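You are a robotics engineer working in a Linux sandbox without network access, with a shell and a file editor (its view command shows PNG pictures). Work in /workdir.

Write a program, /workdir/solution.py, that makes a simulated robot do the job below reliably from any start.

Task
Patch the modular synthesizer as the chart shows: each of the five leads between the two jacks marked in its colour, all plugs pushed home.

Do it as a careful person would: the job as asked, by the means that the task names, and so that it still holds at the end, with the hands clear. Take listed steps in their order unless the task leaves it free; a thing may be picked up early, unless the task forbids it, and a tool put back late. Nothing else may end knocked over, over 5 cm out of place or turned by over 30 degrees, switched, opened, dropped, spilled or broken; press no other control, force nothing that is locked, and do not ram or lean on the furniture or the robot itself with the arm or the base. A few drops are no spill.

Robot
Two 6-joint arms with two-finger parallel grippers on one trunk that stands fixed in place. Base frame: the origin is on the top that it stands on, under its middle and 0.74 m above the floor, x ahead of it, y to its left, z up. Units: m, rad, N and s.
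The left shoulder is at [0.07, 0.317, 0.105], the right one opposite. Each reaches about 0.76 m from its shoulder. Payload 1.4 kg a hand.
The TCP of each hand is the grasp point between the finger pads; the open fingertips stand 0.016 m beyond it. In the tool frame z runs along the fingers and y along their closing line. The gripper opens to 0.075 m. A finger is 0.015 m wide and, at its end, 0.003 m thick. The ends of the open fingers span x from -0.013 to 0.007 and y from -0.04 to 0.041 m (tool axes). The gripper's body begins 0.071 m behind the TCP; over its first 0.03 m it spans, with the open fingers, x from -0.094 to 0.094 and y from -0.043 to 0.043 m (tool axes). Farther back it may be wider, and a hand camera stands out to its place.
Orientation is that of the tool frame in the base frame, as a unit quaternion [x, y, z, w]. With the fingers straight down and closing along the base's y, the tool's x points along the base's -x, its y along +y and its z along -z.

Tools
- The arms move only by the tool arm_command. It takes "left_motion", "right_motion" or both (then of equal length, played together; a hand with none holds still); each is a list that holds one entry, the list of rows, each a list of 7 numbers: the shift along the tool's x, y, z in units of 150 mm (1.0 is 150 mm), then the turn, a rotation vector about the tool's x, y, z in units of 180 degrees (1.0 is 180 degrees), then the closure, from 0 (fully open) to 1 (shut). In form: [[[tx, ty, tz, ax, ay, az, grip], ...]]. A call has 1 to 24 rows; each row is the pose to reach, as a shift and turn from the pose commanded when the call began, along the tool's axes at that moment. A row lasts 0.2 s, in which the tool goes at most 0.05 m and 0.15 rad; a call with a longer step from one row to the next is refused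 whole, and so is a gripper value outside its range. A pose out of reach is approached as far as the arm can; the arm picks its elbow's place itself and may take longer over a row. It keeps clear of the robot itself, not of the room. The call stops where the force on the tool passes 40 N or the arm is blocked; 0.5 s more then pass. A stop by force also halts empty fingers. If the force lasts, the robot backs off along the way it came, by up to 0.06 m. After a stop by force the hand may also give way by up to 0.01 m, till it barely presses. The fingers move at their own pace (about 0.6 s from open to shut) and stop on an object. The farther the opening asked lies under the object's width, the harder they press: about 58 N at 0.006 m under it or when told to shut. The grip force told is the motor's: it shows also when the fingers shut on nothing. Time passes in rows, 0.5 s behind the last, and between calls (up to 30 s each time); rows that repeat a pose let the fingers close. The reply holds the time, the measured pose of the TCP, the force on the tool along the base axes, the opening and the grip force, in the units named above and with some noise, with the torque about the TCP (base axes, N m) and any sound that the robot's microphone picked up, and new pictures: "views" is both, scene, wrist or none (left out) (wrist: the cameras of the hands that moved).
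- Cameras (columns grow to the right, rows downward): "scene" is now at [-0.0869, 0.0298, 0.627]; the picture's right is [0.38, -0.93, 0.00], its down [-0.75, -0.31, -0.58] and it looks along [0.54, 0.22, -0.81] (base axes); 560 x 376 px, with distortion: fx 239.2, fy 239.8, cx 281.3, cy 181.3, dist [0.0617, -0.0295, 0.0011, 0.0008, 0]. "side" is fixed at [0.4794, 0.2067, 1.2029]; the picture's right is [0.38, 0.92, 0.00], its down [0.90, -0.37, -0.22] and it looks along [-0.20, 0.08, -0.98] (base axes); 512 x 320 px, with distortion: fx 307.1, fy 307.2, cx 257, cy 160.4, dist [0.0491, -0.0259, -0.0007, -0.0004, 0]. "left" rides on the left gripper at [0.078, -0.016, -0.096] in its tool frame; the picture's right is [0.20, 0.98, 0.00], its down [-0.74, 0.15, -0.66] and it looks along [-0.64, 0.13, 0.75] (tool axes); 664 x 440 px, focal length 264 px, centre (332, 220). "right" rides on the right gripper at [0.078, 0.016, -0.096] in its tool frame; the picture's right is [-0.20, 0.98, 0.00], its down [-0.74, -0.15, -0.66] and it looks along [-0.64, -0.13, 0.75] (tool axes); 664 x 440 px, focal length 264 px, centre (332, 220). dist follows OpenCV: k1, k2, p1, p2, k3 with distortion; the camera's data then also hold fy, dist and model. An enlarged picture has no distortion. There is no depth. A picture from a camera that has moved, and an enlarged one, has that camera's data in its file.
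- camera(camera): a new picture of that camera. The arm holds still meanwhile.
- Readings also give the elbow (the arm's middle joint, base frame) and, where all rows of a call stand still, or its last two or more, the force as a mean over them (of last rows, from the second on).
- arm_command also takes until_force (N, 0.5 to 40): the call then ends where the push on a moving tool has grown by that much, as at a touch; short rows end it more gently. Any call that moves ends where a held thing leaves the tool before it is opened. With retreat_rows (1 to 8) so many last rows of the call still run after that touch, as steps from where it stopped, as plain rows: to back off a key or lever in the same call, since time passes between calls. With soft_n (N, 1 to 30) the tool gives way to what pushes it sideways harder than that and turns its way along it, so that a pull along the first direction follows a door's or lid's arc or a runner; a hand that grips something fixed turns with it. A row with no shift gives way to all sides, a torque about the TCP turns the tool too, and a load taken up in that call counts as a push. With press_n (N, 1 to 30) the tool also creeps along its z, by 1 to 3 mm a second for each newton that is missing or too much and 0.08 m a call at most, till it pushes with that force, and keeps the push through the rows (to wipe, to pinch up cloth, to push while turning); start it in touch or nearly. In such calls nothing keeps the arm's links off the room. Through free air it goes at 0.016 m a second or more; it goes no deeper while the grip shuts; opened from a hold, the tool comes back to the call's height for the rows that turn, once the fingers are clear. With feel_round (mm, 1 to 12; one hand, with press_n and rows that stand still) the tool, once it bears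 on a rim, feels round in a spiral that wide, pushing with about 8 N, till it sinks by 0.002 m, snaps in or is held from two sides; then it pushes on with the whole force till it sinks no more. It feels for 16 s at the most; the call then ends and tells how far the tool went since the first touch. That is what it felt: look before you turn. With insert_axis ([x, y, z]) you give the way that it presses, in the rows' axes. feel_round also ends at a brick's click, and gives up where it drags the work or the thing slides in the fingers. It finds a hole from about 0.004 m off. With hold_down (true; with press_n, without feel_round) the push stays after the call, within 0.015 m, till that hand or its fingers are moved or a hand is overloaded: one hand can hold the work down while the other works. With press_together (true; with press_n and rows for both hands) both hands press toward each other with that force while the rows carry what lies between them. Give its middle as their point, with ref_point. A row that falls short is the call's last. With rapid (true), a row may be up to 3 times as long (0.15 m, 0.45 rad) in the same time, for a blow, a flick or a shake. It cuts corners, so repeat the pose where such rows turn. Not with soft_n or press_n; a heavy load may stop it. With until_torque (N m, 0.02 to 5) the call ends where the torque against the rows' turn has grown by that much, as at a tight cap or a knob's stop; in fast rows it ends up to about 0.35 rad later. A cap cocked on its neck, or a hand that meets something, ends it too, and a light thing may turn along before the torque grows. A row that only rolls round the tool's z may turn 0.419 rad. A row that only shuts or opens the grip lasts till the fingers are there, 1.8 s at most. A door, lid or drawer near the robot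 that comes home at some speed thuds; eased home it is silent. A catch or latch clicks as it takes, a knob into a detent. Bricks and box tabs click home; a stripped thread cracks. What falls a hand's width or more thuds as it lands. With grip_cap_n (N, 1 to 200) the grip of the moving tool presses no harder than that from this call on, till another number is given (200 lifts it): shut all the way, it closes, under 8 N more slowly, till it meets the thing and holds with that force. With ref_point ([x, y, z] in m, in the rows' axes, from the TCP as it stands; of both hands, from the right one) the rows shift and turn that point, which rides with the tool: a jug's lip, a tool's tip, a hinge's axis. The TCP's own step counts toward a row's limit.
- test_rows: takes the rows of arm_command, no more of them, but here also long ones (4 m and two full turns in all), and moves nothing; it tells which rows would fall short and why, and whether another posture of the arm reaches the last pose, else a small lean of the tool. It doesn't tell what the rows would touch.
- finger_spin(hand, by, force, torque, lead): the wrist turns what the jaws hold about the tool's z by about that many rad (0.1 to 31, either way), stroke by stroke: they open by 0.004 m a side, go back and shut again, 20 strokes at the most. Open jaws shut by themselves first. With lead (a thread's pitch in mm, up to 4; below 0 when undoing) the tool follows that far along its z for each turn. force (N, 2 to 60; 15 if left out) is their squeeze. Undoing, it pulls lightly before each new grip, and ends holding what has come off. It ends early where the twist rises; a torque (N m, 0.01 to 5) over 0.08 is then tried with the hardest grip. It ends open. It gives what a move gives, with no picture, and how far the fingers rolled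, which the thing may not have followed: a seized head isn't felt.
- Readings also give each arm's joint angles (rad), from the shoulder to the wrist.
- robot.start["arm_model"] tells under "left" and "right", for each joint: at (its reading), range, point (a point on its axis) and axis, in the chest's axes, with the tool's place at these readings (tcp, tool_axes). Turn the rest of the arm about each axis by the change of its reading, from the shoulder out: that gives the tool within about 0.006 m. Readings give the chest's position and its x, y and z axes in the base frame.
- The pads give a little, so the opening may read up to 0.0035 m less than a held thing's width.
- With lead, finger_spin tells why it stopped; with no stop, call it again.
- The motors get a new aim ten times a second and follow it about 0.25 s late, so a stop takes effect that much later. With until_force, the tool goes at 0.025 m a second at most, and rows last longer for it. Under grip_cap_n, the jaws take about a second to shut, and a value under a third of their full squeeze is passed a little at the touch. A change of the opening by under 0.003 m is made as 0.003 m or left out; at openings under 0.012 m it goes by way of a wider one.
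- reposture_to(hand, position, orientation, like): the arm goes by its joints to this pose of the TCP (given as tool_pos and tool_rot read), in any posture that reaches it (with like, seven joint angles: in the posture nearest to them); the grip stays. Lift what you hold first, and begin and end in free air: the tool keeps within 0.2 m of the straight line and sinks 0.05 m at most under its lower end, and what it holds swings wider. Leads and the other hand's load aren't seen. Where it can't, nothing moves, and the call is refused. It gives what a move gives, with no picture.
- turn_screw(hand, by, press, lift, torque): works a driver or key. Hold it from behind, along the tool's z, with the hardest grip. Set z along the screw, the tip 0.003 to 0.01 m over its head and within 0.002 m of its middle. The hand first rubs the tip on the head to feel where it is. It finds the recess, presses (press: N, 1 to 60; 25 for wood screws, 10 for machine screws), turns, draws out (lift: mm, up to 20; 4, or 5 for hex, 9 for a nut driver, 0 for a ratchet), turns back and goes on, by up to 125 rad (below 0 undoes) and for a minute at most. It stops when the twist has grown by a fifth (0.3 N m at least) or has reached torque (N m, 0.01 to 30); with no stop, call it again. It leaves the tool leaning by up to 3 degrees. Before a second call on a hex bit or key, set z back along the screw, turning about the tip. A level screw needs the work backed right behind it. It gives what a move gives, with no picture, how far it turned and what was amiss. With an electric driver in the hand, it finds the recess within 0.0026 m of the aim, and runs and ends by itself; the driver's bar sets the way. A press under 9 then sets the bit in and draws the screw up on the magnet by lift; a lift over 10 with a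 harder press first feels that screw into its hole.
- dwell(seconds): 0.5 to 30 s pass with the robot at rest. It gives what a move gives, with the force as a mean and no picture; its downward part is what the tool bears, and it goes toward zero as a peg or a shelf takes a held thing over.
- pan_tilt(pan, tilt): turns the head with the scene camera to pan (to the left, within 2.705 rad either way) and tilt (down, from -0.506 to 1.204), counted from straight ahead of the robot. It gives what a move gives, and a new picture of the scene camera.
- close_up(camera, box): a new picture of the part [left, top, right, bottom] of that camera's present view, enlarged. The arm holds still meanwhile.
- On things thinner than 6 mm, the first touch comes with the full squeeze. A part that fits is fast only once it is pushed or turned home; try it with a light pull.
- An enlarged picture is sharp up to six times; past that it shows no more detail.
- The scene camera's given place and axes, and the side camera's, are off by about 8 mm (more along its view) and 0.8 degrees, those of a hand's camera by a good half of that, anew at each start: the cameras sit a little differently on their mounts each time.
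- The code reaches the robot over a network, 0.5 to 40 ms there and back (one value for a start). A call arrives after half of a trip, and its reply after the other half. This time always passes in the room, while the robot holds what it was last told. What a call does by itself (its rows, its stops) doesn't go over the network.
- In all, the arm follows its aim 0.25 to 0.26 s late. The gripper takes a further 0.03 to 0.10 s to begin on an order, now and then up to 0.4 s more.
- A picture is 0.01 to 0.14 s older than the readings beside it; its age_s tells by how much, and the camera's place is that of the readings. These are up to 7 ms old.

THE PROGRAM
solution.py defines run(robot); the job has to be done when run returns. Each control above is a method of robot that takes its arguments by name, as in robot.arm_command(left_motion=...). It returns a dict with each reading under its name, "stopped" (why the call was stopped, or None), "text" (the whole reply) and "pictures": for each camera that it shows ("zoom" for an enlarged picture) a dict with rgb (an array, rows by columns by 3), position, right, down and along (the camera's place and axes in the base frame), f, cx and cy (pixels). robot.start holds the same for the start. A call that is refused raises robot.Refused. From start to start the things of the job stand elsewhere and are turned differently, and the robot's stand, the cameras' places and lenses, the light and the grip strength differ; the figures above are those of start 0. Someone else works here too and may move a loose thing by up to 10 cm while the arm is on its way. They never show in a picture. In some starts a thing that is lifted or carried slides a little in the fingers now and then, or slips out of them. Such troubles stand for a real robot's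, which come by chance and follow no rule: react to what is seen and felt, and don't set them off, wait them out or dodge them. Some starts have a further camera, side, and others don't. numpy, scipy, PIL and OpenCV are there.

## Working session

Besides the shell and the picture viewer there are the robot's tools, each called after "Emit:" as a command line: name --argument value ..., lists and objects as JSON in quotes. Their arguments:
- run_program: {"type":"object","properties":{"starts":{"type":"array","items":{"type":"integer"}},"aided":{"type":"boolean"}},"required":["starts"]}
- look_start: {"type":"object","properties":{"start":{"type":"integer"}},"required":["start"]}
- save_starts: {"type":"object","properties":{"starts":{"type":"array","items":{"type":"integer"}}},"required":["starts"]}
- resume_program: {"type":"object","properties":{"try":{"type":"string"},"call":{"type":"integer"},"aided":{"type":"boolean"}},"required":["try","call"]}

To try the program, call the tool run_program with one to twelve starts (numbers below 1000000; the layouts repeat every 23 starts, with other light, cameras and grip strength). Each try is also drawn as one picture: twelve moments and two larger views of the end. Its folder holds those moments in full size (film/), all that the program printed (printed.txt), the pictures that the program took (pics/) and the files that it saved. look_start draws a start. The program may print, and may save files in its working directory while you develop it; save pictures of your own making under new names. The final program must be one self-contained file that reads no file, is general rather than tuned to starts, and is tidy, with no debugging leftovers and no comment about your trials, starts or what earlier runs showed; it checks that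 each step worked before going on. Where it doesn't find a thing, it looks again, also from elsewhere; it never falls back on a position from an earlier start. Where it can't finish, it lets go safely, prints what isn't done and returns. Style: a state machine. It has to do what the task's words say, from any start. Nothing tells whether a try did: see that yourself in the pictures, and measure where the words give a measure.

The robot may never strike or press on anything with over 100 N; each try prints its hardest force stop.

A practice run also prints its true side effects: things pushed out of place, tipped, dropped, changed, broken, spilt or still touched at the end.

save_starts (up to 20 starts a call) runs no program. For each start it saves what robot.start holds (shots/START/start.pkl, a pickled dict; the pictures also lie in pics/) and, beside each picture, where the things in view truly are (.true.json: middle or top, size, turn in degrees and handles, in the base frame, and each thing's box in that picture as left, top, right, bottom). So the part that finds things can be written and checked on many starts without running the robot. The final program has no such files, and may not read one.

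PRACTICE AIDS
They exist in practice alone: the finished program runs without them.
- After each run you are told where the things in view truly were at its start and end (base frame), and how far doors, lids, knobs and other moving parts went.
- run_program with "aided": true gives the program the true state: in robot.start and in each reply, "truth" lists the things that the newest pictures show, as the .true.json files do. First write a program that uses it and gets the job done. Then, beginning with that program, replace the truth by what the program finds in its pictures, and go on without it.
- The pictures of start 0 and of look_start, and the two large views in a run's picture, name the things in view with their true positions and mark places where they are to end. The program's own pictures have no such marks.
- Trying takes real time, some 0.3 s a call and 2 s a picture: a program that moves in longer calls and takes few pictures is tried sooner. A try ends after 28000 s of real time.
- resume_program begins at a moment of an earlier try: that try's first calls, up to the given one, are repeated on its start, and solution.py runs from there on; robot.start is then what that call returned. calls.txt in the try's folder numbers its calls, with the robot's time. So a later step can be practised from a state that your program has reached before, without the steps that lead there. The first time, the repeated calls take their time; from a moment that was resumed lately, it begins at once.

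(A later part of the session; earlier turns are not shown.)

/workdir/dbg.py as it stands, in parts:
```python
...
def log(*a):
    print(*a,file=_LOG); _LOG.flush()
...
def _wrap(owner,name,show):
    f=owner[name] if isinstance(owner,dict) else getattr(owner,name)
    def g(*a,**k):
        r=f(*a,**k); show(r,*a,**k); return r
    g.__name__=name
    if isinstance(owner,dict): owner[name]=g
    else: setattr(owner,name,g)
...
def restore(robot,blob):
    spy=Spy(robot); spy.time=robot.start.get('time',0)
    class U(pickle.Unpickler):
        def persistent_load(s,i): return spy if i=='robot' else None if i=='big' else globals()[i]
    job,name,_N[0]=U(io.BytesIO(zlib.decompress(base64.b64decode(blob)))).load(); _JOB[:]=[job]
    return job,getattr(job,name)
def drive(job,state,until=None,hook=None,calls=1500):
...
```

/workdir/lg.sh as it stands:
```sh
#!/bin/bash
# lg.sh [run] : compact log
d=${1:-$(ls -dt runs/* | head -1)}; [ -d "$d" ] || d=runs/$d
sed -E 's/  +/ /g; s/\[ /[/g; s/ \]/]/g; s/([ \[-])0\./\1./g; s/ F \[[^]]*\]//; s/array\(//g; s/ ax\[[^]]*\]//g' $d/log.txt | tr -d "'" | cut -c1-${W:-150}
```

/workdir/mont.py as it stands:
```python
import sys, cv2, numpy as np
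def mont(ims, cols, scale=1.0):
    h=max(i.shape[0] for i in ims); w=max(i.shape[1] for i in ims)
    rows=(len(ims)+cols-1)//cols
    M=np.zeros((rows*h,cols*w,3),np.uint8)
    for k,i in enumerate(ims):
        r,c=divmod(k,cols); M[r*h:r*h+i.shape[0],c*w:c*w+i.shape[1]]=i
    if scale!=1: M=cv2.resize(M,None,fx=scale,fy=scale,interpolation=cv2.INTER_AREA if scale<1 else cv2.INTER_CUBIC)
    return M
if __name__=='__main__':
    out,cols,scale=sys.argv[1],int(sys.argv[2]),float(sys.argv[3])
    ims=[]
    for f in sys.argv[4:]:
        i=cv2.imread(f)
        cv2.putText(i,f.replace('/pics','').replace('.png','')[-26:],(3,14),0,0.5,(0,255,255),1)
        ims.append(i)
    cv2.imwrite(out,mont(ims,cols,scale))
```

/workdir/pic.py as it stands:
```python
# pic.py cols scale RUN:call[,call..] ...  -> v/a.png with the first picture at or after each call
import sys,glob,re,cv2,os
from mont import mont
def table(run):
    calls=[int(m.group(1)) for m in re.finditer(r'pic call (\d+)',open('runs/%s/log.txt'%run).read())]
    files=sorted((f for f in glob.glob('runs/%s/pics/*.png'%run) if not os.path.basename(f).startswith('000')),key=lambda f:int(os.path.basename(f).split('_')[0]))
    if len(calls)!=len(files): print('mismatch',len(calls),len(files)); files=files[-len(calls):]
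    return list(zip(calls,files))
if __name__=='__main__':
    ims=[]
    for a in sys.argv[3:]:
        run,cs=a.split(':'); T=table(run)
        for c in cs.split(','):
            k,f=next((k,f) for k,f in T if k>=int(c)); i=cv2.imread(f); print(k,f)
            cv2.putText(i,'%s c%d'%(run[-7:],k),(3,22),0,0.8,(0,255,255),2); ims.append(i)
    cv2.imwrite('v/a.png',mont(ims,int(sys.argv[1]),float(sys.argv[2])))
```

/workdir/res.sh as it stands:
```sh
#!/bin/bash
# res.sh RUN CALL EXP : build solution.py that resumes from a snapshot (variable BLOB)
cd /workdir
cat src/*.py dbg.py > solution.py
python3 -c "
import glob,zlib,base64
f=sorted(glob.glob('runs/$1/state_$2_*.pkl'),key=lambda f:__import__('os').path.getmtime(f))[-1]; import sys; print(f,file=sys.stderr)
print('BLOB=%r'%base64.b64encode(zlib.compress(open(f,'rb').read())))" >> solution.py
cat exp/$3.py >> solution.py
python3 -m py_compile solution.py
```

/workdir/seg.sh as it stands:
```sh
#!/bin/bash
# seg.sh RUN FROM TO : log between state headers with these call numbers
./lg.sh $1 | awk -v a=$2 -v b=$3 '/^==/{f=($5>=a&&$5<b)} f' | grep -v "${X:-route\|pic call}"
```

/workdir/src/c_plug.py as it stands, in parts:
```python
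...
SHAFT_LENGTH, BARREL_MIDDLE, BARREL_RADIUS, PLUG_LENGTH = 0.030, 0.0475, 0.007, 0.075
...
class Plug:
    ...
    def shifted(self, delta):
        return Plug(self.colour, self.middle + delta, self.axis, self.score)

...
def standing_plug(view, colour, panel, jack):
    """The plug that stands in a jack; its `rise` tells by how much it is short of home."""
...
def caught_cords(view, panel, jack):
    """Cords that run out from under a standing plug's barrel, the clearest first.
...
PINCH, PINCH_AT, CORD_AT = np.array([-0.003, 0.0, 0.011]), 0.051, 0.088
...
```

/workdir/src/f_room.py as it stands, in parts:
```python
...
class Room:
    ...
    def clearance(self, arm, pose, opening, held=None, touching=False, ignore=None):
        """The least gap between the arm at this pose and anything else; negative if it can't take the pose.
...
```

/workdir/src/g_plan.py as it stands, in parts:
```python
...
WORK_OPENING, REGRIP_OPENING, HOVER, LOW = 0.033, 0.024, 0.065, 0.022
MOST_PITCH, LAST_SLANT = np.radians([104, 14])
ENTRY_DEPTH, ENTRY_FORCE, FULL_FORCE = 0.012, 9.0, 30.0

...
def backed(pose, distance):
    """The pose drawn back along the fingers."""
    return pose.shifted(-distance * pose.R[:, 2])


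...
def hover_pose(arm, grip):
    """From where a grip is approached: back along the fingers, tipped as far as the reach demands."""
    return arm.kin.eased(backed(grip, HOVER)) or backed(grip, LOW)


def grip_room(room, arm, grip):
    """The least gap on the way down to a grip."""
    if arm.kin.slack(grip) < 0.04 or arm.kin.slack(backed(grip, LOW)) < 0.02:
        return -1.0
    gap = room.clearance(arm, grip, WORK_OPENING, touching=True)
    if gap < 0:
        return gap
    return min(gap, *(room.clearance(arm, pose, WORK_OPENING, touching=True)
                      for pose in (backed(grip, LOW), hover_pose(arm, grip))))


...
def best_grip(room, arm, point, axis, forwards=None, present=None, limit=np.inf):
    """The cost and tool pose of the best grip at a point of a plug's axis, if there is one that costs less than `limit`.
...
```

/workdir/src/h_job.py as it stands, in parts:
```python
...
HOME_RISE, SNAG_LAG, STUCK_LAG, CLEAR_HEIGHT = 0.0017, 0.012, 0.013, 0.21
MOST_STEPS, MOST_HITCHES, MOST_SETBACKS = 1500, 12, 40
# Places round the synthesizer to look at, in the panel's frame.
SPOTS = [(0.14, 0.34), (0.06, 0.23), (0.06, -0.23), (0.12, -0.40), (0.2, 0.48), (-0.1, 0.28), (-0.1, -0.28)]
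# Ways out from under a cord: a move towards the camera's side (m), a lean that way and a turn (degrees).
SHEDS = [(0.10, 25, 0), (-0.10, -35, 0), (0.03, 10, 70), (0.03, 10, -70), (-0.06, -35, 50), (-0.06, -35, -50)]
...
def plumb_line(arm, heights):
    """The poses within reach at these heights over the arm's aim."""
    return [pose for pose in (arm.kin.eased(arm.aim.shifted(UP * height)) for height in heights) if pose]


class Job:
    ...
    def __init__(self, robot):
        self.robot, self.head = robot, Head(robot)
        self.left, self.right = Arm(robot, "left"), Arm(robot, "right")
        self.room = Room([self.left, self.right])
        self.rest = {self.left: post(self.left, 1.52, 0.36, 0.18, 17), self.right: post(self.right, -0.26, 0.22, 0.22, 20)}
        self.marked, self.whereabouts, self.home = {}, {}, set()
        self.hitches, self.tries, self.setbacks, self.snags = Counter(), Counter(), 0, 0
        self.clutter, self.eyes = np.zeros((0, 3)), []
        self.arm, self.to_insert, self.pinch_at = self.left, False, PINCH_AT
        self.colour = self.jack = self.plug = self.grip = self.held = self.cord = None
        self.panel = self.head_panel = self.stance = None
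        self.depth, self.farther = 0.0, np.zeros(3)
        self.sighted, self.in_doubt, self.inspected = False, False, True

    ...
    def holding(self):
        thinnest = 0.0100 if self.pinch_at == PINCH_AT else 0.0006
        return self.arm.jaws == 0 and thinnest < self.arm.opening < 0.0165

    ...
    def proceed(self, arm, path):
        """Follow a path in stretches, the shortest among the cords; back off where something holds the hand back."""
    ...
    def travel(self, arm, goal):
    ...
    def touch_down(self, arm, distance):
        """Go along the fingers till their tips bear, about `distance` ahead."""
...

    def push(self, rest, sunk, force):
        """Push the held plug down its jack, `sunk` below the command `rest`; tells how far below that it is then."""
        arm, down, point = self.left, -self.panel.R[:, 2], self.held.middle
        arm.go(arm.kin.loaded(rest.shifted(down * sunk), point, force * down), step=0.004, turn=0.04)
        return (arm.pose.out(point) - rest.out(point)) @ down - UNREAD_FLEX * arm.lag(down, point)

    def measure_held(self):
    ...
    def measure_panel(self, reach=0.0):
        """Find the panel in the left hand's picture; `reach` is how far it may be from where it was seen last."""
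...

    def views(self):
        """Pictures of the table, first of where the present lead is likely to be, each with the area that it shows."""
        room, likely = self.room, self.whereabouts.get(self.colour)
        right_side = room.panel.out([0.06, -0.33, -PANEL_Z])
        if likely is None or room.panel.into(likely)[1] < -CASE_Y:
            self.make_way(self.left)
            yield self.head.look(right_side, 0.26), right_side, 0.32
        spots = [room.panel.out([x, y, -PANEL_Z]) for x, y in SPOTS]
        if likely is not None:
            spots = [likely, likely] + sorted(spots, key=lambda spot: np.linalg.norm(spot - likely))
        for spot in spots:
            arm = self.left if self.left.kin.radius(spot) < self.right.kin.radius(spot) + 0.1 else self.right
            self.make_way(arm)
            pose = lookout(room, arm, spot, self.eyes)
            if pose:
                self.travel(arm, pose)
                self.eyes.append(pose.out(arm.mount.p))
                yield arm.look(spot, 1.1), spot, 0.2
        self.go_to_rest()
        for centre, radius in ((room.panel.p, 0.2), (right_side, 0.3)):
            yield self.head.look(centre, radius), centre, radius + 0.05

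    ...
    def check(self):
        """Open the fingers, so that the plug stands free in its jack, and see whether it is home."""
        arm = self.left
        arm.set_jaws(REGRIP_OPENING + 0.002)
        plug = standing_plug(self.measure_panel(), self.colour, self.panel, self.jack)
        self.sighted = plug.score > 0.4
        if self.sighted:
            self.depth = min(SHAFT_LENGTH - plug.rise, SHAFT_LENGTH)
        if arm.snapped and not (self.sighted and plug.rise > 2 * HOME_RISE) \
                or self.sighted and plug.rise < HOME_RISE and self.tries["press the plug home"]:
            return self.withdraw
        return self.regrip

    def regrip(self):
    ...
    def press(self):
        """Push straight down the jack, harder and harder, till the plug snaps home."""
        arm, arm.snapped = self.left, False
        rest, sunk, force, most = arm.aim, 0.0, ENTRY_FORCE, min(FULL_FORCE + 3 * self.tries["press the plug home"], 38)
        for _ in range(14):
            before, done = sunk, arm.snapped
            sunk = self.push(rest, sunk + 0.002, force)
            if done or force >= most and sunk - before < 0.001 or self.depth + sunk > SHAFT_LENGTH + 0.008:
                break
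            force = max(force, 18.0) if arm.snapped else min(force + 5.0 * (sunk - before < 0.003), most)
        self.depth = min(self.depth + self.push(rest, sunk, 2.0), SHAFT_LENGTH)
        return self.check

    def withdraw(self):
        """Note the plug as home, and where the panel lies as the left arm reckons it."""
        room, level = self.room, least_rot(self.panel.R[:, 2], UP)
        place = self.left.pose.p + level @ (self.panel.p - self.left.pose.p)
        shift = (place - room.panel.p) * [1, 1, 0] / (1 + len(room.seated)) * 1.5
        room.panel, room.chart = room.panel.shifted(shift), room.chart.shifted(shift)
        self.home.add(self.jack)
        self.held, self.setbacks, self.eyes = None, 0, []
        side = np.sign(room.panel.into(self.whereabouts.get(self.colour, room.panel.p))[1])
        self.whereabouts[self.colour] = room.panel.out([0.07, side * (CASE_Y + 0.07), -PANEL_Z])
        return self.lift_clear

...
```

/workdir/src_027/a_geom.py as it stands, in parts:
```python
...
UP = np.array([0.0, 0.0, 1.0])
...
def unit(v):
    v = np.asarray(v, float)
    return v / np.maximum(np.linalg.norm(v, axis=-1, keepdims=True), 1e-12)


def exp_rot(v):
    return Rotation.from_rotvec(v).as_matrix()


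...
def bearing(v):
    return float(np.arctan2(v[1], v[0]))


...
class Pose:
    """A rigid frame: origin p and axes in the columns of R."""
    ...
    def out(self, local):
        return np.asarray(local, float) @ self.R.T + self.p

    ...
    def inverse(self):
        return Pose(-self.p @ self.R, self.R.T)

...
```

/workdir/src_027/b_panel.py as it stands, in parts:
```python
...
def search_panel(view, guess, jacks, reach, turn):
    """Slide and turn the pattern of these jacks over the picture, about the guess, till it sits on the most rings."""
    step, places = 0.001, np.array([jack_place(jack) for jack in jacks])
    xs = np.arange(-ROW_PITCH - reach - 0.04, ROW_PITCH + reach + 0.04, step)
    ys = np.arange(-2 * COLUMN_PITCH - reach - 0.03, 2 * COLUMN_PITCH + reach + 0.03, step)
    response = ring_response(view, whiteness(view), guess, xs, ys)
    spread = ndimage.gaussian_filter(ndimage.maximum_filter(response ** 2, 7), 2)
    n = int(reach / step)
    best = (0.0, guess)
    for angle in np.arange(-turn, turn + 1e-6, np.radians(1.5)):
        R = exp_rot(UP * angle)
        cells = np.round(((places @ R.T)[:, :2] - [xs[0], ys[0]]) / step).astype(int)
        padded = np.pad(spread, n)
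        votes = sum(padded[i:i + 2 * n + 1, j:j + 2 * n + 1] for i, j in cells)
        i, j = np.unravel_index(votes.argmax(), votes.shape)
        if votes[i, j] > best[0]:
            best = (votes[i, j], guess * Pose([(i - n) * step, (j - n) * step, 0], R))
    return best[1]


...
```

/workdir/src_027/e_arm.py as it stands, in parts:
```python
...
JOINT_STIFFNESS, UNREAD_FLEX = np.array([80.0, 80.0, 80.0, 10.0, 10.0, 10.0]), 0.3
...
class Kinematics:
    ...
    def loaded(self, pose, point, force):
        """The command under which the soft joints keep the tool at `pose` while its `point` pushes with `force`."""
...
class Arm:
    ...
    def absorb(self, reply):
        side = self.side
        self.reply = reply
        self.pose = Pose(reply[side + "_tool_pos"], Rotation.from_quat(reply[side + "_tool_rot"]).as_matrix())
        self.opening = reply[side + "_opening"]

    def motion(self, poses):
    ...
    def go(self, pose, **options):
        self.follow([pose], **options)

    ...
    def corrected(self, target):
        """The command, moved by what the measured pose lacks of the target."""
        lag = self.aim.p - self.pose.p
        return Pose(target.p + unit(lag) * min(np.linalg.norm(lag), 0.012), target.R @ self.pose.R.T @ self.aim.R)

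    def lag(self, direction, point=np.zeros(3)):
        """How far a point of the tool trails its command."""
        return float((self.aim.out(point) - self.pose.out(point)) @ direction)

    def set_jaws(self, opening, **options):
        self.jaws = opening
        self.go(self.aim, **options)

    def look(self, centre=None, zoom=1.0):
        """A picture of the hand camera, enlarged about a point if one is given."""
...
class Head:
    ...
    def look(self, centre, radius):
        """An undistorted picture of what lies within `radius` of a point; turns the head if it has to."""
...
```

```bash
cd /workdir; python3 - <<'EOF'
import re
def sub(f,a,b,n=1):
    s=open(f).read(); assert s.count(a)>=1,(f,a); assert n!=1 or s.count(a)==1,(f,a,s.count(a)); open(f,'w').write(s.replace(a,b))
sub('src/b_panel.py','''        votes = sum(padded[i:i + 2 * n + 1, j:j + 2 * n + 1] for i, j in cells)
''','''        votes = sum(padded[i:i + 2 * n + 1, j:j + 2 * n + 1] for i, j in cells) * (1 - 0.25 * abs(angle) / turn)
''')
sub('src/b_panel.py','''    for angle in np.arange(-turn, turn + 1e-6, np.radians(1.5)):''','''    for angle in np.linspace(-turn, turn, 2 * round(turn / 0.025) + 1):''')
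sub('src/e_arm.py','''        self.opening = reply[side + "_opening"]
''','''        self.opening, self.force = reply[side + "_opening"], float(np.linalg.norm(reply[side + "_contact_force"]))
''')
sub('src/g_plan.py','''    return min(gap, *(room.clearance(arm, pose, WORK_OPENING, touching=True)
                      for pose in (backed(grip, LOW), hover_pose(arm, grip))))''','''    return min(gap, *(room.clearance(arm, pose, opening, touching=True) for pose, opening in
                      ((grip, 0.004), (backed(grip, LOW), WORK_OPENING), (hover_pose(arm, grip), WORK_OPENING))))''')
h='src/h_job.py'
sub(h,'''    def push(self, rest, sunk, force):
        """Push the held plug down its jack, `sunk` below the command `rest`; tells how far below that it is then."""
        arm, down, point = self.left, -self.panel.R[:, 2], self.held.middle
        arm.go(arm.kin.loaded(rest.shifted(down * sunk), point, force * down), step=0.004, turn=0.04)
        return (arm.pose.out(point) - rest.out(point)) @ down - UNREAD_FLEX * arm.lag(down, point)
''','''    def push(self, rest, sunk, force):
        """Push the held plug down its jack, `sunk` below the command `rest`; tells how far below that it is then."""
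        return self.left.bear(rest, self.held.middle, -self.panel.R[:, 2], sunk, force)
''')
sub('src/e_arm.py','''    def set_jaws(self, opening, **options):''','''    def bear(self, rest, point, way, ahead, force):
        """Exert a force along `way` at a point of the tool that is `ahead` of the command `rest`; tells how far it is then."""
        self.go(self.kin.loaded(rest.shifted(way * ahead), point, force * way), step=0.004, turn=0.04)
        return (self.pose.out(point) - rest.out(point)) @ way - UNREAD_FLEX * self.lag(way, point)

    def set_jaws(self, opening, **options):''')
sub(h,'''        plug = standing_plug(self.measure_panel(), self.colour, self.panel, self.jack)
        self.sighted = plug.score > 0.4
        if self.sighted:
            self.depth = min(SHAFT_LENGTH - plug.rise, SHAFT_LENGTH)
        if arm.snapped and not (self.sighted and plug.rise > 2 * HOME_RISE) \\
                or self.sighted and plug.rise < HOME_RISE and self.tries["press the plug home"]:
            return self.withdraw
        return self.regrip
''','''        view = self.measure_panel()
        plug = standing_plug(view, self.colour, self.panel, self.jack)
        self.sighted = plug.score > 0.4
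        if self.sighted:
            self.depth = min(SHAFT_LENGTH - plug.rise, SHAFT_LENGTH)
        if arm.snapped and not (self.sighted and plug.rise > 2 * HOME_RISE) \\
                or self.sighted and plug.rise < HOME_RISE and self.presses[self.jack] > 1:
            return self.withdraw
        if self.tries["press the plug home"] and self.depth > SHAFT_LENGTH - 0.008 \\
                and self.choose_cord(caught_cords(view, self.panel, self.jack)):
            return self.free_cord
        return self.regrip

    def free_cord(self):
        """Draw out the cord that is caught under the standing plug's barrel and keeps it from going home."""
        arm, self.held = self.left, None
        self.hitches[self.colour] += 1
        self.proceed(arm, plumb_line(arm, (0.02, 0.04)))
        self.travel(arm, hover_pose(arm, self.grip))
        self.panel = self.room.panel
        self.measure_panel(0.025)
        low = backed(self.panel * self.room.panel.inverse() * self.grip, LOW)
        arm.go(arm.corrected(low), step=0.015)
        arm.go(arm.corrected(low))
        self.touch_down(arm, LOW)
        arm.set_jaws(0.0, hold=2)
        if arm.opening > THINNEST_CORD:
            rest, drawn, force = backed(arm.aim, 0.004), 0.0, 1.0
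            while drawn < 0.03 and force < 18:
                before, drawn = drawn, arm.bear(rest, PINCH, self.outwards, drawn + 0.004, force)
                force += 2.0 if drawn - before < 0.004 else 0.01
            arm.bear(rest, PINCH, self.outwards, min(drawn, 0.035), 0.0)
        arm.set_jaws(REGRIP_OPENING)
        return self.lift_clear
''')
sub(h,'''    def views(self):''','''    def choose_cord(self, cords):
        """Choose a grip on one of these caught cords, another at each try, and the way to draw it; tells whether there is any."""
        panel, turn = self.room.panel, self.presses[self.jack] - 1
        for k in range(turn, turn + len(cords)):
            point, way, side = cords[k % len(cords)]
            _, self.grip = best_grip(self.room, self.left, panel.out(point), panel.R @ way, present=self.left.pose.R)
            if self.grip:
                self.outwards = panel.R @ unit((side + 0.3 * way) * [1, 1, 0])
                return True
        return False

    def views(self):''')
sub(h,'''        rest, sunk, force, most = arm.aim, 0.0, ENTRY_FORCE, min(FULL_FORCE + 3 * self.tries["press the plug home"], 38)
        for _ in range(14):
            before, done = sunk, arm.snapped
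            sunk = self.push(rest, sunk + 0.002, force)
            if done or force >= most and sunk - before < 0.001 or self.depth + sunk > SHAFT_LENGTH + 0.008:
                break
            force = max(force, 18.0) if arm.snapped else min(force + 5.0 * (sunk - before < 0.003), most)
        self.depth = min(self.depth + self.push(rest, sunk, 2.0), SHAFT_LENGTH)
        return self.check
''','''        rest, sunk, force = arm.aim, 0.0, ENTRY_FORCE
        self.presses[self.jack] += 1
        with suppress(Hitch):
            for _ in range(14):
                before, done = sunk, arm.snapped
                sunk = self.push(rest, sunk + 0.002, force)
                spare = MOST_FORCE - max(force, arm.force)
                if done or spare < 1.5 and sunk - before < 0.001 or self.depth + sunk > SHAFT_LENGTH + 0.008:
                    break
                force = max(force, 18.0) if arm.snapped else force + min(5.0 * (sunk - before < 0.003), spare)
            sunk = self.push(rest, sunk, 2.0)
        self.depth = min(self.depth + sunk, SHAFT_LENGTH)
        return self.check
''')
sub(h,'''        shift = (place - room.panel.p) * [1, 1, 0] / (1 + len(room.seated)) * 1.5
        room.panel, room.chart = room.panel.shifted(shift), room.chart.shifted(shift)
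''','''        shift, turn = (place - room.panel.p) * [1, 1, 0], bearing(room.panel.R.T @ self.panel.R[:, 0])
        share = 1.8 / (1 + len(room.seated))
        panel = Pose(room.panel.p + share * shift, exp_rot(UP * share * turn) @ room.panel.R)
        room.panel, room.chart = panel, panel * room.panel.inverse() * room.chart
''')
sub(h,'''        thinnest = 0.0100 if self.pinch_at == PINCH_AT else 0.0006
''','''        thinnest = THINNEST_BARREL if self.pinch_at == PINCH_AT else THINNEST_CORD
''')
sub(h,'''MOST_STEPS, MOST_HITCHES, MOST_SETBACKS = 1500, 12, 40
''','''MOST_STEPS, MOST_HITCHES, MOST_SETBACKS = 1500, 12, 40
# The least opening that the fingers read when they have shut on a plug, and on a cord.
THINNEST_BARREL, THINNEST_CORD = 0.0100, 0.0006
''')
sub(h,'''        self.hitches, self.tries, self.setbacks, self.snags = Counter(), Counter(), 0, 0
''','''        self.hitches, self.tries, self.presses, self.setbacks, self.snags = Counter(), Counter(), Counter(), 0, 0
''')
sub(h,'''        self.panel = self.head_panel = self.stance = None
''','''        self.panel = self.head_panel = self.stance = self.outwards = None
''')
sub('src/g_plan.py','ENTRY_DEPTH, ENTRY_FORCE, FULL_FORCE = 0.012, 9.0, 30.0','ENTRY_DEPTH, ENTRY_FORCE, FULL_FORCE, MOST_FORCE = 0.012, 9.0, 30.0, 37.0')
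EOF
grep -n "jlog\|\.force" dbg.py exp/*.py | head; for s in 0 2 3 5; do grep -h "snap" runs/027_start$s/log.txt | sed -E 's/.*F (\[[^]]*\]).*/\1/' | tr '\n' ' '; echo; done; grep -B3 "HITCH row . : the force" runs/027_start5/log.txt | sed -E 's/.*err/err/' | cut -c1-100
```

```text
dbg.py:83:def jlog(a):
dbg.py:85:    tau=jac(a.kin,qm).T@np.r_[a.force,a.reply[a.side+'_moment']]
exp/e6.py:22:        if L.force[2]>28: break
exp/pa.py:7:    a.shift(down*(0.012-depth()),step=0.003); jlog(a)
exp/pa.py:8:    a.shift(down*0.006,step=0.003); jlog(a)
exp/pa.py:9:    a.shift(down*0.006,step=0.003); jlog(a); see()
exp/pa.py:10:    a.shift(-down*max((a.aim.p-a.pose.p)@down-0.001,0)); jlog(a); see()
exp/pa.py:12:    a.set_jaws(0.022); jlog(a); see()
exp/pa.py:14:    a.set_jaws(0.0,hold=2); jlog(a)
exp/pa.py:17:        a.shift(down*0.006,step=0.003); jlog(a)
[ 1.2  1.3 11. ] [ 0.8  0.7 17.9] [ 1.7 -1.5  9.5] [-0.9 -7.1 30.5] [ 0.7 -1.4 17.5] [ 1.4 -0.2 16.5] [ 0.5  1.5 22.5] [ 2.7 -0.9 12.8] [ 2.4  0.2 19.3] [ 0.3  1.3 16.7] 
[ 1.5  2.2 13.8] [-0.7  5.8 31.7] [-0.1 -0.2 11.6] [-0.6 -2.9 23.1] [ 0.6 -2.2  9.6] [-0.2  1.6 14.3] [ 1.2  1.  18.9] [-0.9 -1.  13.5] [ 0.2 -1.7 17.8] [-0.7 -1.1 16.2] 
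[ 1.1 -3.1 17.6] [ 1.8  0.4 14.4] [ 1.2  0.2 14.2] [-1.2 -0.9 15.1] [-0.9 -3.  22.4] [ 0.7  0.  18.6] [-1.4  3.4 10. ] [-1.9  1.1 16.7] [ 0.6 -2.3 14.4] [-1.9 -3.6 10.3] 
[-0.3  1.5 21.4] [-2.   1.8 20.5] [-1.4  1.3 15.9] [-2.1 -0.6 20.2] [ 0.2  0.9 12.5] [ 0.3  0.  12.7] [-0.4  0.9 37.9] 
err [19.3 -4.2 32.1] F [ 0.4 -0.8 26.5] o 0.0124 56.9
err [24.2 -5.7 39.8] F [-0.8 -0.2 31.4] o 0.0124 57.1
err [28.9 -7.5 45.1] F [-1.5 -0.5 35.3] o 0.0124 56.6
HITCH row 1 : the force on the tool passed its limit at 40 N (the readings are from after the stop);
--
err [-6.6  1.2 20.3] F [-0.1  0.3 23.4] o 0.0126 57.3
err [-7.3  0.4 25.2] F [-0.2  0.7 26.9] o 0.0126 56.9
err [-7.4 -1.5 33.5] F [ 0.8  1.3 34.6] o 0.0126 56.9
HITCH row 2 : the force on the tool passed its limit at 40 N (the readings are from after the stop);
--
err [-4.2 -2.3 25.6] F [-0.5  0.2 24.3] o 0.0126 57.2
err [-6.  -2.5 30.8] F [ 0.3 -1.6 31.1] o 0.0126 57.0
err [-6.5 -4.2 40.3] F [-1.5  1.4 36. ] o 0.0126 56.7
HITCH row 2 : the force on the tool passed its limit at 41 N (the readings are from after the stop);
--
err [-4.3 -2.  25.2] F [ 0.5  0.4 26.8] o 0.0126 56.6
err [-5.  -3.1 32.8] F [-2.2 -0.5 30.4] o 0.0126 57.0
err [-4.9 -4.4 40.2] F [ 2.8  0.  38.6] o 0.0126 56.6
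HITCH row 2 : the force on the tool passed its limit at 41 N (the readings are from after the stop);
--
err [23.  -7.8 27. ] F [ 0.5  1.1 23.8] o 0.0124 57.1
err [ 28.3 -10.9  35.8] F [-0.7  2.9 29.6] o 0.0124 56.3
err [ 34.1 -12.9  39.8] F [-0.1  0.1 36.1] o 0.0124 57.3
HITCH row 2 : the force on the tool passed its limit at 43 N (the readings are from after the stop);
--
err [24.5 -9.8 24.7] F [-1.9  0.8 25.8] o 0.0128 56.7
err [ 31.8 -13.5  32.4] F [-1.9  1.8 32.2] o 0.0128 57.7
err [ 38.4 -17.2  37.2] F [ 0.9  2.1 36.5] o 0.0128 56.7
HITCH row 3 : the force on the tool passed its limit at 40 N (the readings are from after the stop);
--
err [ 29.  -13.6  31.8] F [-1.2  2.4 29.3] o 0.0128 57.2
err [ 36.6 -17.5  38. ] F [ 0.3  1.9 34. ] o 0.0128 57.5
err [ 42.9 -20.5  39.6] F [-0.4  0.9 37.9] o 0.0128 57.4 heard: snap
HITCH row 1 : the force on the tool passed its limit at 41 N (the readings are from after the stop);
--
err [ 25.2 -13.7  24.7] F [ 0.6 -0.6 23.1] o 0.0126 56.9
err [ 31.9 -16.8  30.6] F [-2.3  0.6 28.2] o 0.0126 57.1
err [ 38.2 -20.   36. ] F [ 0.2  0.  34.8] o 0.0126 56.8
HITCH row 3 : the force on the tool passed its limit at 42 N (the readings are from after the stop);
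--
err [ 23.3 -12.8  24.5] F [ 0.2 -0.9 23.4] o 0.0126 57.0
err [ 30.8 -16.1  31.7] F [-1.5 -0.4 29.5] o 0.0126 56.4
err [ 38.  -19.   36.3] F [-1.9 -0.1 33.1] o 0.0126 56.9
HITCH row 3 : the force on the tool passed its limit at 40 N (the readings are from after the stop);
```

```bash
cd /workdir; ls runs/027_start5/state_{629,631,1168,1170}_* ; sed -n '629,632p;1168,1171p' runs/027_start5/calls.txt | cut -c1-150; cat > exp/fc.py <<'EOF'
def fix(job):
    job.farther=np.zeros(3); job.presses=Counter({job.jack:1}); job.outwards=None
    for a in (job.left,job.right): a.force=0.0
_wrap(globals(),'caught_cords',lambda r,*a: log('      cords',[(int(np.degrees(bearing(w))),round(w[2],1),int(np.degrees(bearing(n)))) for p,w,n in r]))
def _b(r,a,*x):
    log('      bear %.4f F%.0f -> %.4f'%(x[3],x[4],r))
    if x[1] is PINCH and int(x[4])%4==1: a.look()
_wrap(Arm,'bear',_b)
def run(robot):
    job,state=restore(robot,BLOB); fix(job); n=len(job.home)
    drive(job,job.check,hook=peek,until=lambda j,s: len(j.home)>n or sum(j.hitches.values())>=7,calls=400)
EOF
./res.sh 027_start5 631 fc
```

```text
runs/027_start5/state_1168_check.pkl
runs/027_start5/state_1170_regrip.pkl
runs/027_start5/state_629_check.pkl
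runs/027_start5/state_631_regrip.pkl
629 612.9 s arm_command
630 613.8 s arm_command
631 613.9 s camera
632 614.1 s test_rows
1168 1107.3 s arm_command
1169 1108.2 s arm_command
1170 1108.2 s camera
1171 1108.6 s test_rows
runs/027_start5/state_631_regrip.pkl
```

Emit:
resume_program --try "027_start5" --call 631 --aided true

```text
start 5: the program ran to its end; ended at 682 s after 72 calls; force stops 0; side effects: ms green lead is still touched; ms purple lead is still touched; picture: runs/028_start5/film.png
truly, at the start (base frame, m): red patch lead middle [0.276, 0.742, 0.003]; red patch plug middle [0.299, 0.619, 0.007], turned -177.0 degrees; red patch plug middle [0.259, 0.618, 0.007], turned -177.0 degrees; yellow patch lead middle [0.291, -0.264, 0.003]; yellow patch plug middle [0.238, -0.15, 0.007], turned 18.0 degrees; yellow patch plug middle [0.277, -0.14, 0.007], turned 17.0 degrees; green patch lead middle [0.446, 0.656, 0.003]; green patch plug middle [0.477, 0.535, 0.007], turned -173.0 degrees; green patch plug middle [0.437, 0.531, 0.007], turned -173.0 degrees; blue patch lead middle [0.361, -0.212, 0.003]; blue patch plug middle [0.323, -0.093, 0.007], turned 10.0 degrees; blue patch plug middle [0.362, -0.087, 0.007], turned 11.0 degrees; purple patch lead middle [0.445, -0.275, 0.003]; purple patch plug middle [0.406, -0.156, 0.007], turned 11.0 degrees; purple patch plug middle [0.445, -0.15, 0.007], turned 10.0 degrees; modular synthesizer middle [0.237, 0.293, 0.04], turned -92.0 degrees
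truly, at the end (base frame, m): red patch lead middle [0.276, 0.742, 0.003]; red patch plug middle [0.299, 0.619, 0.007], turned -177.0 degrees; red patch plug middle [0.259, 0.618, 0.007], turned -177.0 degrees; yellow patch lead middle [0.171, 0.357, 0.102]; yellow patch plug middle [0.235, 0.292, 0.074], turned -71.0 degrees; yellow patch plug middle [0.184, 0.349, 0.074], turned -174.0 degrees; green patch lead middle [0.309, 0.284, 0.098]; green patch plug middle [0.293, 0.174, 0.074], turned 125.0 degrees; green patch plug middle [0.228, 0.354, 0.074], turned 64.0 degrees; blue patch lead middle [0.361, -0.212, 0.003]; blue patch plug middle [0.323, -0.093, 0.007], turned 9.0 degrees; blue patch plug middle [0.362, -0.087, 0.007], turned -171.0 degrees; purple patch lead middle [0.245, 0.21, 0.104]; purple patch plug middle [0.199, 0.225, 0.074], turned -76.0 degrees; purple patch plug middle [0.191, 0.287, 0.074], turned -158.0 degrees; modular synthesizer middle [0.261, 0.295, 0.04], turned -83.0 degrees
seated 6 home 6 hitches 2
```

```bash
cd /workdir; ./lg.sh 028_start5 | grep -v "route\| T t" | head -120; grep -A1 "bear" runs/028_start5/log.txt | grep -o "F \[[^]]*\]" | tr '\n' ' '
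```

```text
== check green call 631 t614
 l t614.6 p [.248 .158 .101] z [.02 -.13 -.99] f89 err [1.7 -.5 -2.1] o .0265 .0
 pic call 633 camera left (g, [.25, .168, .077], 1) (g, [.213, .356, .074], 0)
 panel [.2087 .2851 .061] [-1.4 -1.5 -1.3] 3
 standing (4, 0) rise .0028 s0.98
 cords [(100, np.float64(0.4), 10), (-130, np.float64(0.0), -40)]
== free_cord green call 633 t615
 pic call 646 camera left (g, [.25, .168, .077], 1) (g, [.213, .356, .074], 0)
 panel [.2138 .2883 .0679] [-2.1 -1.2 -1.9] 3
 l t625.6 p [.244 .205 .109] z [.39 -.47 -.79] f96 err [2.1 .2 .7] o .0265 .4
 l t626.3 p [.243 .201 .108] z [.39 -.47 -.79] f96 err [1.6 -.9 .1] o .0265 .2
 l t627.6 p [.253 .19 .093] z [.4 -.48 -.78] f95 err [2. .4 5.7] o .0265 .1
 l t628.4 p [.254 .188 .093] z [.4 -.48 -.78] f95 err [2.1 .1 7.6] o .0265 .0
 l t629.1 p [.254 .189 .093] z [.4 -.48 -.78] f95 err [2.1 .2 7.6] o .0265 .1
 l t630.4 p [.249 .188 .09] z [.37 -.48 -.79] f96 err [-3.5 -. 5.5] o .0022 56.9
 l t631.5 p [.251 .19 .091] z [.38 -.48 -.79] f96 err [-10. -2.9 -.2] o .0022 57.7
 bear .0040 F1 -> -.0033
 pic call 654 camera left (g, [.251, .168, .077], 1) (g, [.213, .356, .074], 0)
 l t632.7 p [.251 .191 .092] z [.38 -.48 -.79] f96 err [-18.5 -3.9 -6.] o .0022 56.6
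 bear .0007 F3 -> -.0052
 l t634.0 p [.252 .191 .092] z [.4 -.47 -.79] f95 err [-27.1 -5.7 -12.8] o .0023 57.4
 bear -.0012 F5 -> -.0065
 pic call 657 camera left (g, [.251, .168, .077], 1) (g, [.213, .356, .074], 0)
 l t635.4 p [.253 .192 .093] z [.41 -.46 -.79] f95 err [-36.2 -7.6 -19.9] o .0023 56.9
 bear -.0025 F7 -> -.0083
 l t636.7 p [.254 .192 .093] z [.42 -.46 -.79] f95 err [-44. -10.8 -27.3] o .0023 56.5
 bear -.0043 F9 -> -.0102
 pic call 660 camera left (g, [.251, .168, .077], 1) (g, [.213, .356, .074], 0)
 l t637.9 p [.256 .194 .094] z [.43 -.44 -.79] f94 err [-50.2 -12.2 -35.] o .0023 57.1
 bear -.0062 F11 -> -.0098
 l t639.2 p [.257 .194 .094] z [.44 -.44 -.79] f94 err [-58.7 -16.2 -43.4] o .0023 57.0
 bear -.0058 F13 -> -.0113
 pic call 663 camera left (g, [.251, .168, .077], 1) (g, [.213, .356, .074], 0)
 l t640.4 p [.265 .195 .098] z [.47 -.43 -.77] f93 err [-57.6 -19.3 -48.3] o .0022 57.0
 bear -.0073 F15 -> -.0032
 l t641.5 p [.274 .197 .098] z [.48 -.43 -.76] f91 err [-58. -21.8 -51.9] o .0022 57.0
 bear .0008 F15 -> .0056
 l t642.8 p [.286 .199 .098] z [.49 -.44 -.76] f91 err [-56.6 -24.1 -54.6] o .0022 56.7
 bear .0096 F15 -> .0177
 l t644.1 p [.298 .202 .098] z [.48 -.44 -.75] f90 err [-58.7 -27.3 -57.9] o .0022 57.7
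 bear .0217 F15 -> .0289
 l t645.4 p [.307 .204 .097] z [.47 -.45 -.75] f90 err [-62.9 -30.6 -61.6] o .0022 56.7
 bear .0329 F15 -> .0360
 l t652.5 p [.294 .199 .093] z [.41 -.49 -.77] f94 err [10.4 -5. 4.8] o .0022 57.1
 bear .0350 F0 -> .0452
 l t654.0 p [.296 .198 .094] z [.42 -.49 -.76] f93 err [12.9 -5.4 6.1] o .0241 .1
== lift_clear green call 671 t654
 pic call 678 close_up scene (g, [.293, .174, .078], 1) (g, [.228, .354, .074], 0)
== choose_lead green call 678 t658
== revisit green call 678 t658
 l t669.0 p [.247 .17 .16] z [.01 -. -1.] f160 err [-.2 -.7 -.5] o .0241 .0
 pic call 691 camera left (g, [.293, .174, .078], 1) (g, [.228, .354, .074], 0)
 panel [.2362 .2852 .0606] [-1.5 -1.4 7.3] 6
 l t671.1 p [.285 .173 .133] z [.01 -.01 -1.] f160 err [-6.4 1.8 2.8] o .0241 .1
== check green call 692 t671
 l t672.4 p [.284 .173 .133] z [. -.02 -1.] f160 err [-7.1 1.4 2.8] o .027 .0
 pic call 694 camera left (g, [.293, .174, .078], 1) (g, [.228, .354, .074], 0)
 panel [.2368 .2866 .0594] [-1.3 -1.5 7.5] 6
 standing (4, 0) rise .0054 s0.99
== regrip green call 694 t672
 l t674.5 p [.289 .173 .106] z [.01 -.02 -1.] f160 err [-10.4 2.9 5.5] o .027 .0
 l t675.2 p [.293 .172 .103] z [.03 -.02 -1.] f160 err [-9.6 3.2 4.9] o .027 .1
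 l t676.5 p [.293 .171 .103] z [.03 -.02 -1.] f160 err [-9.7 2.3 4.8] o .0124 57.1
== press green call 698 t676
 l t678.0 p [.293 .17 .099] z [.02 -.02 -1.] f160 err [-9.7 1.2 20.3] o .0124 56.5 heard: snap
 bear .0020 F9 -> -.0068
 l t679.2 p [.293 .17 .097] z [.02 -.02 -1.] f160 err [-9.2 -.4 29.9] o .0124 56.6
 bear -.0048 F18 -> -.0082
 l t681.5 p [.293 .17 .099] z [.02 -.02 -1.] f160 err [-9.6 1.6 -3.1] o .0124 56.3
 bear -.0082 F2 -> -.0003
== check green call 701 t682
 l t682.4 p [.294 .171 .101] z [.02 -.01 -1.] f160 err [-9.1 2.5 -1.8] o .0265 .0
 pic call 703 camera left (g, [.293, .174, .074], 1) (g, [.228, .354, .074], 0)
 panel [.2357 .2868 .0589] [-1.1 -1.7 7.6] 4
 standing (4, 0) rise .0015 s0.99
== withdraw green call 703 t682
F [-5.8  2.   4.7] F [-8.9  0.8  3.1] F [-16.   -1.6   1.6] F [-15.6  -7.2  -3.2] F [-9.9 -5.5  0.1] F [-14.   -5.3  -6. ] F [-11.2  -8.3  -2.2] F [ 3.3 -2.7  0.3] F [ 0.  -0.7 -0.6] F [-1.7 -0.7 19.7] F [-3.6  1.7 -2.4] 
```

```bash
cd /workdir; python3 pic.py 3 0.75 028_start5:646,654,660,663,678,691,694,703 >/dev/null
```

```text
(no output)
```

View /workdir/v/a.png

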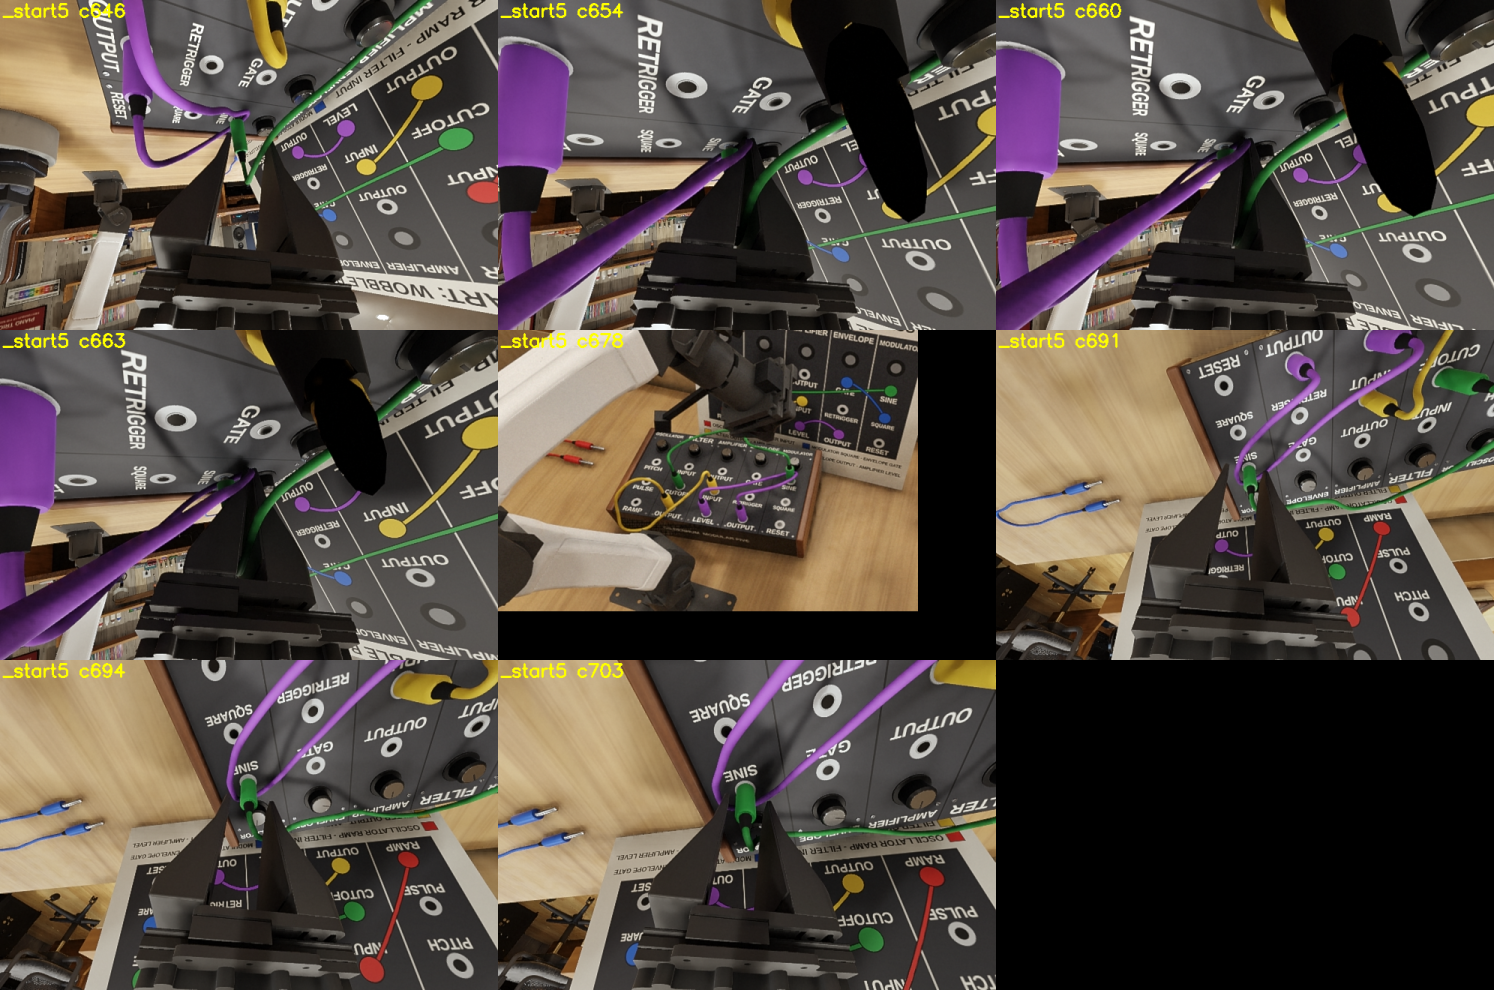

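```bash
cd /workdir; python3 pic.py 3 0.75 027_start5:462,606,610,614,616,1060,1141,1147,1155 >/dev/null; X="route\| T t\|pic call" ./seg.sh 027_start5 1139 1170 | cut -c1-110 | head -40
```

```text
== take_aim blue call 1139 t1082
 held blue [.0048 .0003 .0153] dir5 pitch6 s0.97 tip [.0099 .0008 .0625]
 panel [.2088 .2846 .0636] [-1.1 -.9 -1.6] 3
== align blue call 1141 t1082
 l t1083.1 p [.202 .162 .14] z [-.06 -.09 -.99] f54 err [-.4 1.2 -.9] o .0124 56.9
 l t1083.8 p [.203 .16 .138] z [-.06 -.1 -.99] f54 err [.2 2. .4] o .0124 56.7
 l t1084.5 p [.202 .16 .134] z [-.05 -.1 -.99] f54 err [.2 2. -.4] o .0124 56.4
 panel [.2083 .2835 .0636] [-1.2 -1. -1.8] 3
 tip [1.1 1.3 4.5] tilt [-. .2] k1.000
 l t1085.3 p [.202 .159 .135] z [-.05 -.11 -.99] f54 err [.6 2.1 -.] o .0124 56.7
 panel [.2076 .283 .0631] [-1.1 -1. -1.7] 3
 tip [1.2 .3 6.5] tilt [.3 -.3] k1.000
 l t1086.2 p [.201 .158 .134] z [-.06 -.1 -.99] f54 err [1.2 2.3 -.3] o .0124 57.5
 panel [.2077 .283 .063] [-1.1 -1. -1.7] 3
 tip [.5 .2 5.4] tilt [-.1 -.] k1.000
== enter blue call 1149 t1086
 l t1088.0 p [.2 .157 .12] z [-.06 -.11 -.99] f54 err [-.2 1.2 3.4] o .0124 56.9
 tip [-1.4 -1.7 -8.3] tilt [-.1 -.4] k1.000
 l t1089.3 p [.199 .157 .117] z [-.06 -.11 -.99] f54 err [7.6 -1. 12.8] o .0124 57.1
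 l t1090.9 p [.2 .157 .118] z [-.06 -.1 -.99] f54 err [.9 1.1 -1.6] o .0124 57.1
 panel [.2075 .2838 .0633] [-1.2 -1. -1.8] 3
 tip [-1.2 -1.7 -11.6] tilt [-.3 .1] k1.000
== check blue call 1153 t1091
 l t1091.9 p [.2 .157 .118] z [-.06 -.1 -.99] f54 err [.9 .9 -1.2] o .0265 .1
 panel [.2072 .2839 .0636] [-1.2 -1. -1.8] 2
 standing (4, 1) rise .0162 s0.98
== regrip blue call 1155 t1092
 l t1093.1 p [.2 .158 .119] z [-.05 -.11 -.99] f54 err [.4 -.1 .4] o .0265 .0
 l t1093.8 p [.201 .158 .117] z [-.04 -.11 -.99] f54 err [.5 -.4 .4] o .0265 .0
 l t1095.1 p [.201 .159 .116] z [-.04 -.11 -.99] f54 err [.6 .1 -.4] o .0124 56.8
== press blue call 1159 t1095
 l t1096.7 p [.2 .158 .11] z [-.05 -.11 -.99] f54 err [8.4 -2.6 9.6] o .0124 57.2
 l t1097.4 p [.2 .158 .11] z [-.05 -.11 -.99] f54 err [8.6 -2.8 13.1] o .0124 57.1
 l t1098.5 p [.199 .158 .108] z [-.05 -.11 -.99] f54 err [13.3 -4.8 18.5] o .0124 57.2
 l t1099.6 p [.199 .158 .106] z [-.06 -.1 -.99] f54 err [18.4 -6.9 23.6] o .0124 56.8
 l t1100.8 p [.198 .158 .099] z [-.07 -.09 -.99] f54 err [23.3 -8.9 23.9] o .0124 56.8
 l t1101.7 p [.197 .159 .096] z [-.07 -.09 -.99] f54 err [23. -8.7 27.6] o .0124 56.4
 l t1102.8 p [.197 .158 .095] z [-.07 -.1 -.99] f54 err [28.5 -11.8 35.4] o .0124 57.3
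 l t1103.8 p [.196 .158 .094] z [-.07 -.1 -.99] f54 err [32.8 -13.7 37.6] o .0124 56.8
 l t1107.3 p [.2 .158 .1] z [-.05 -.1 -.99] f54 err [1.7 -.9 -1.4] o .0124 57.3
```

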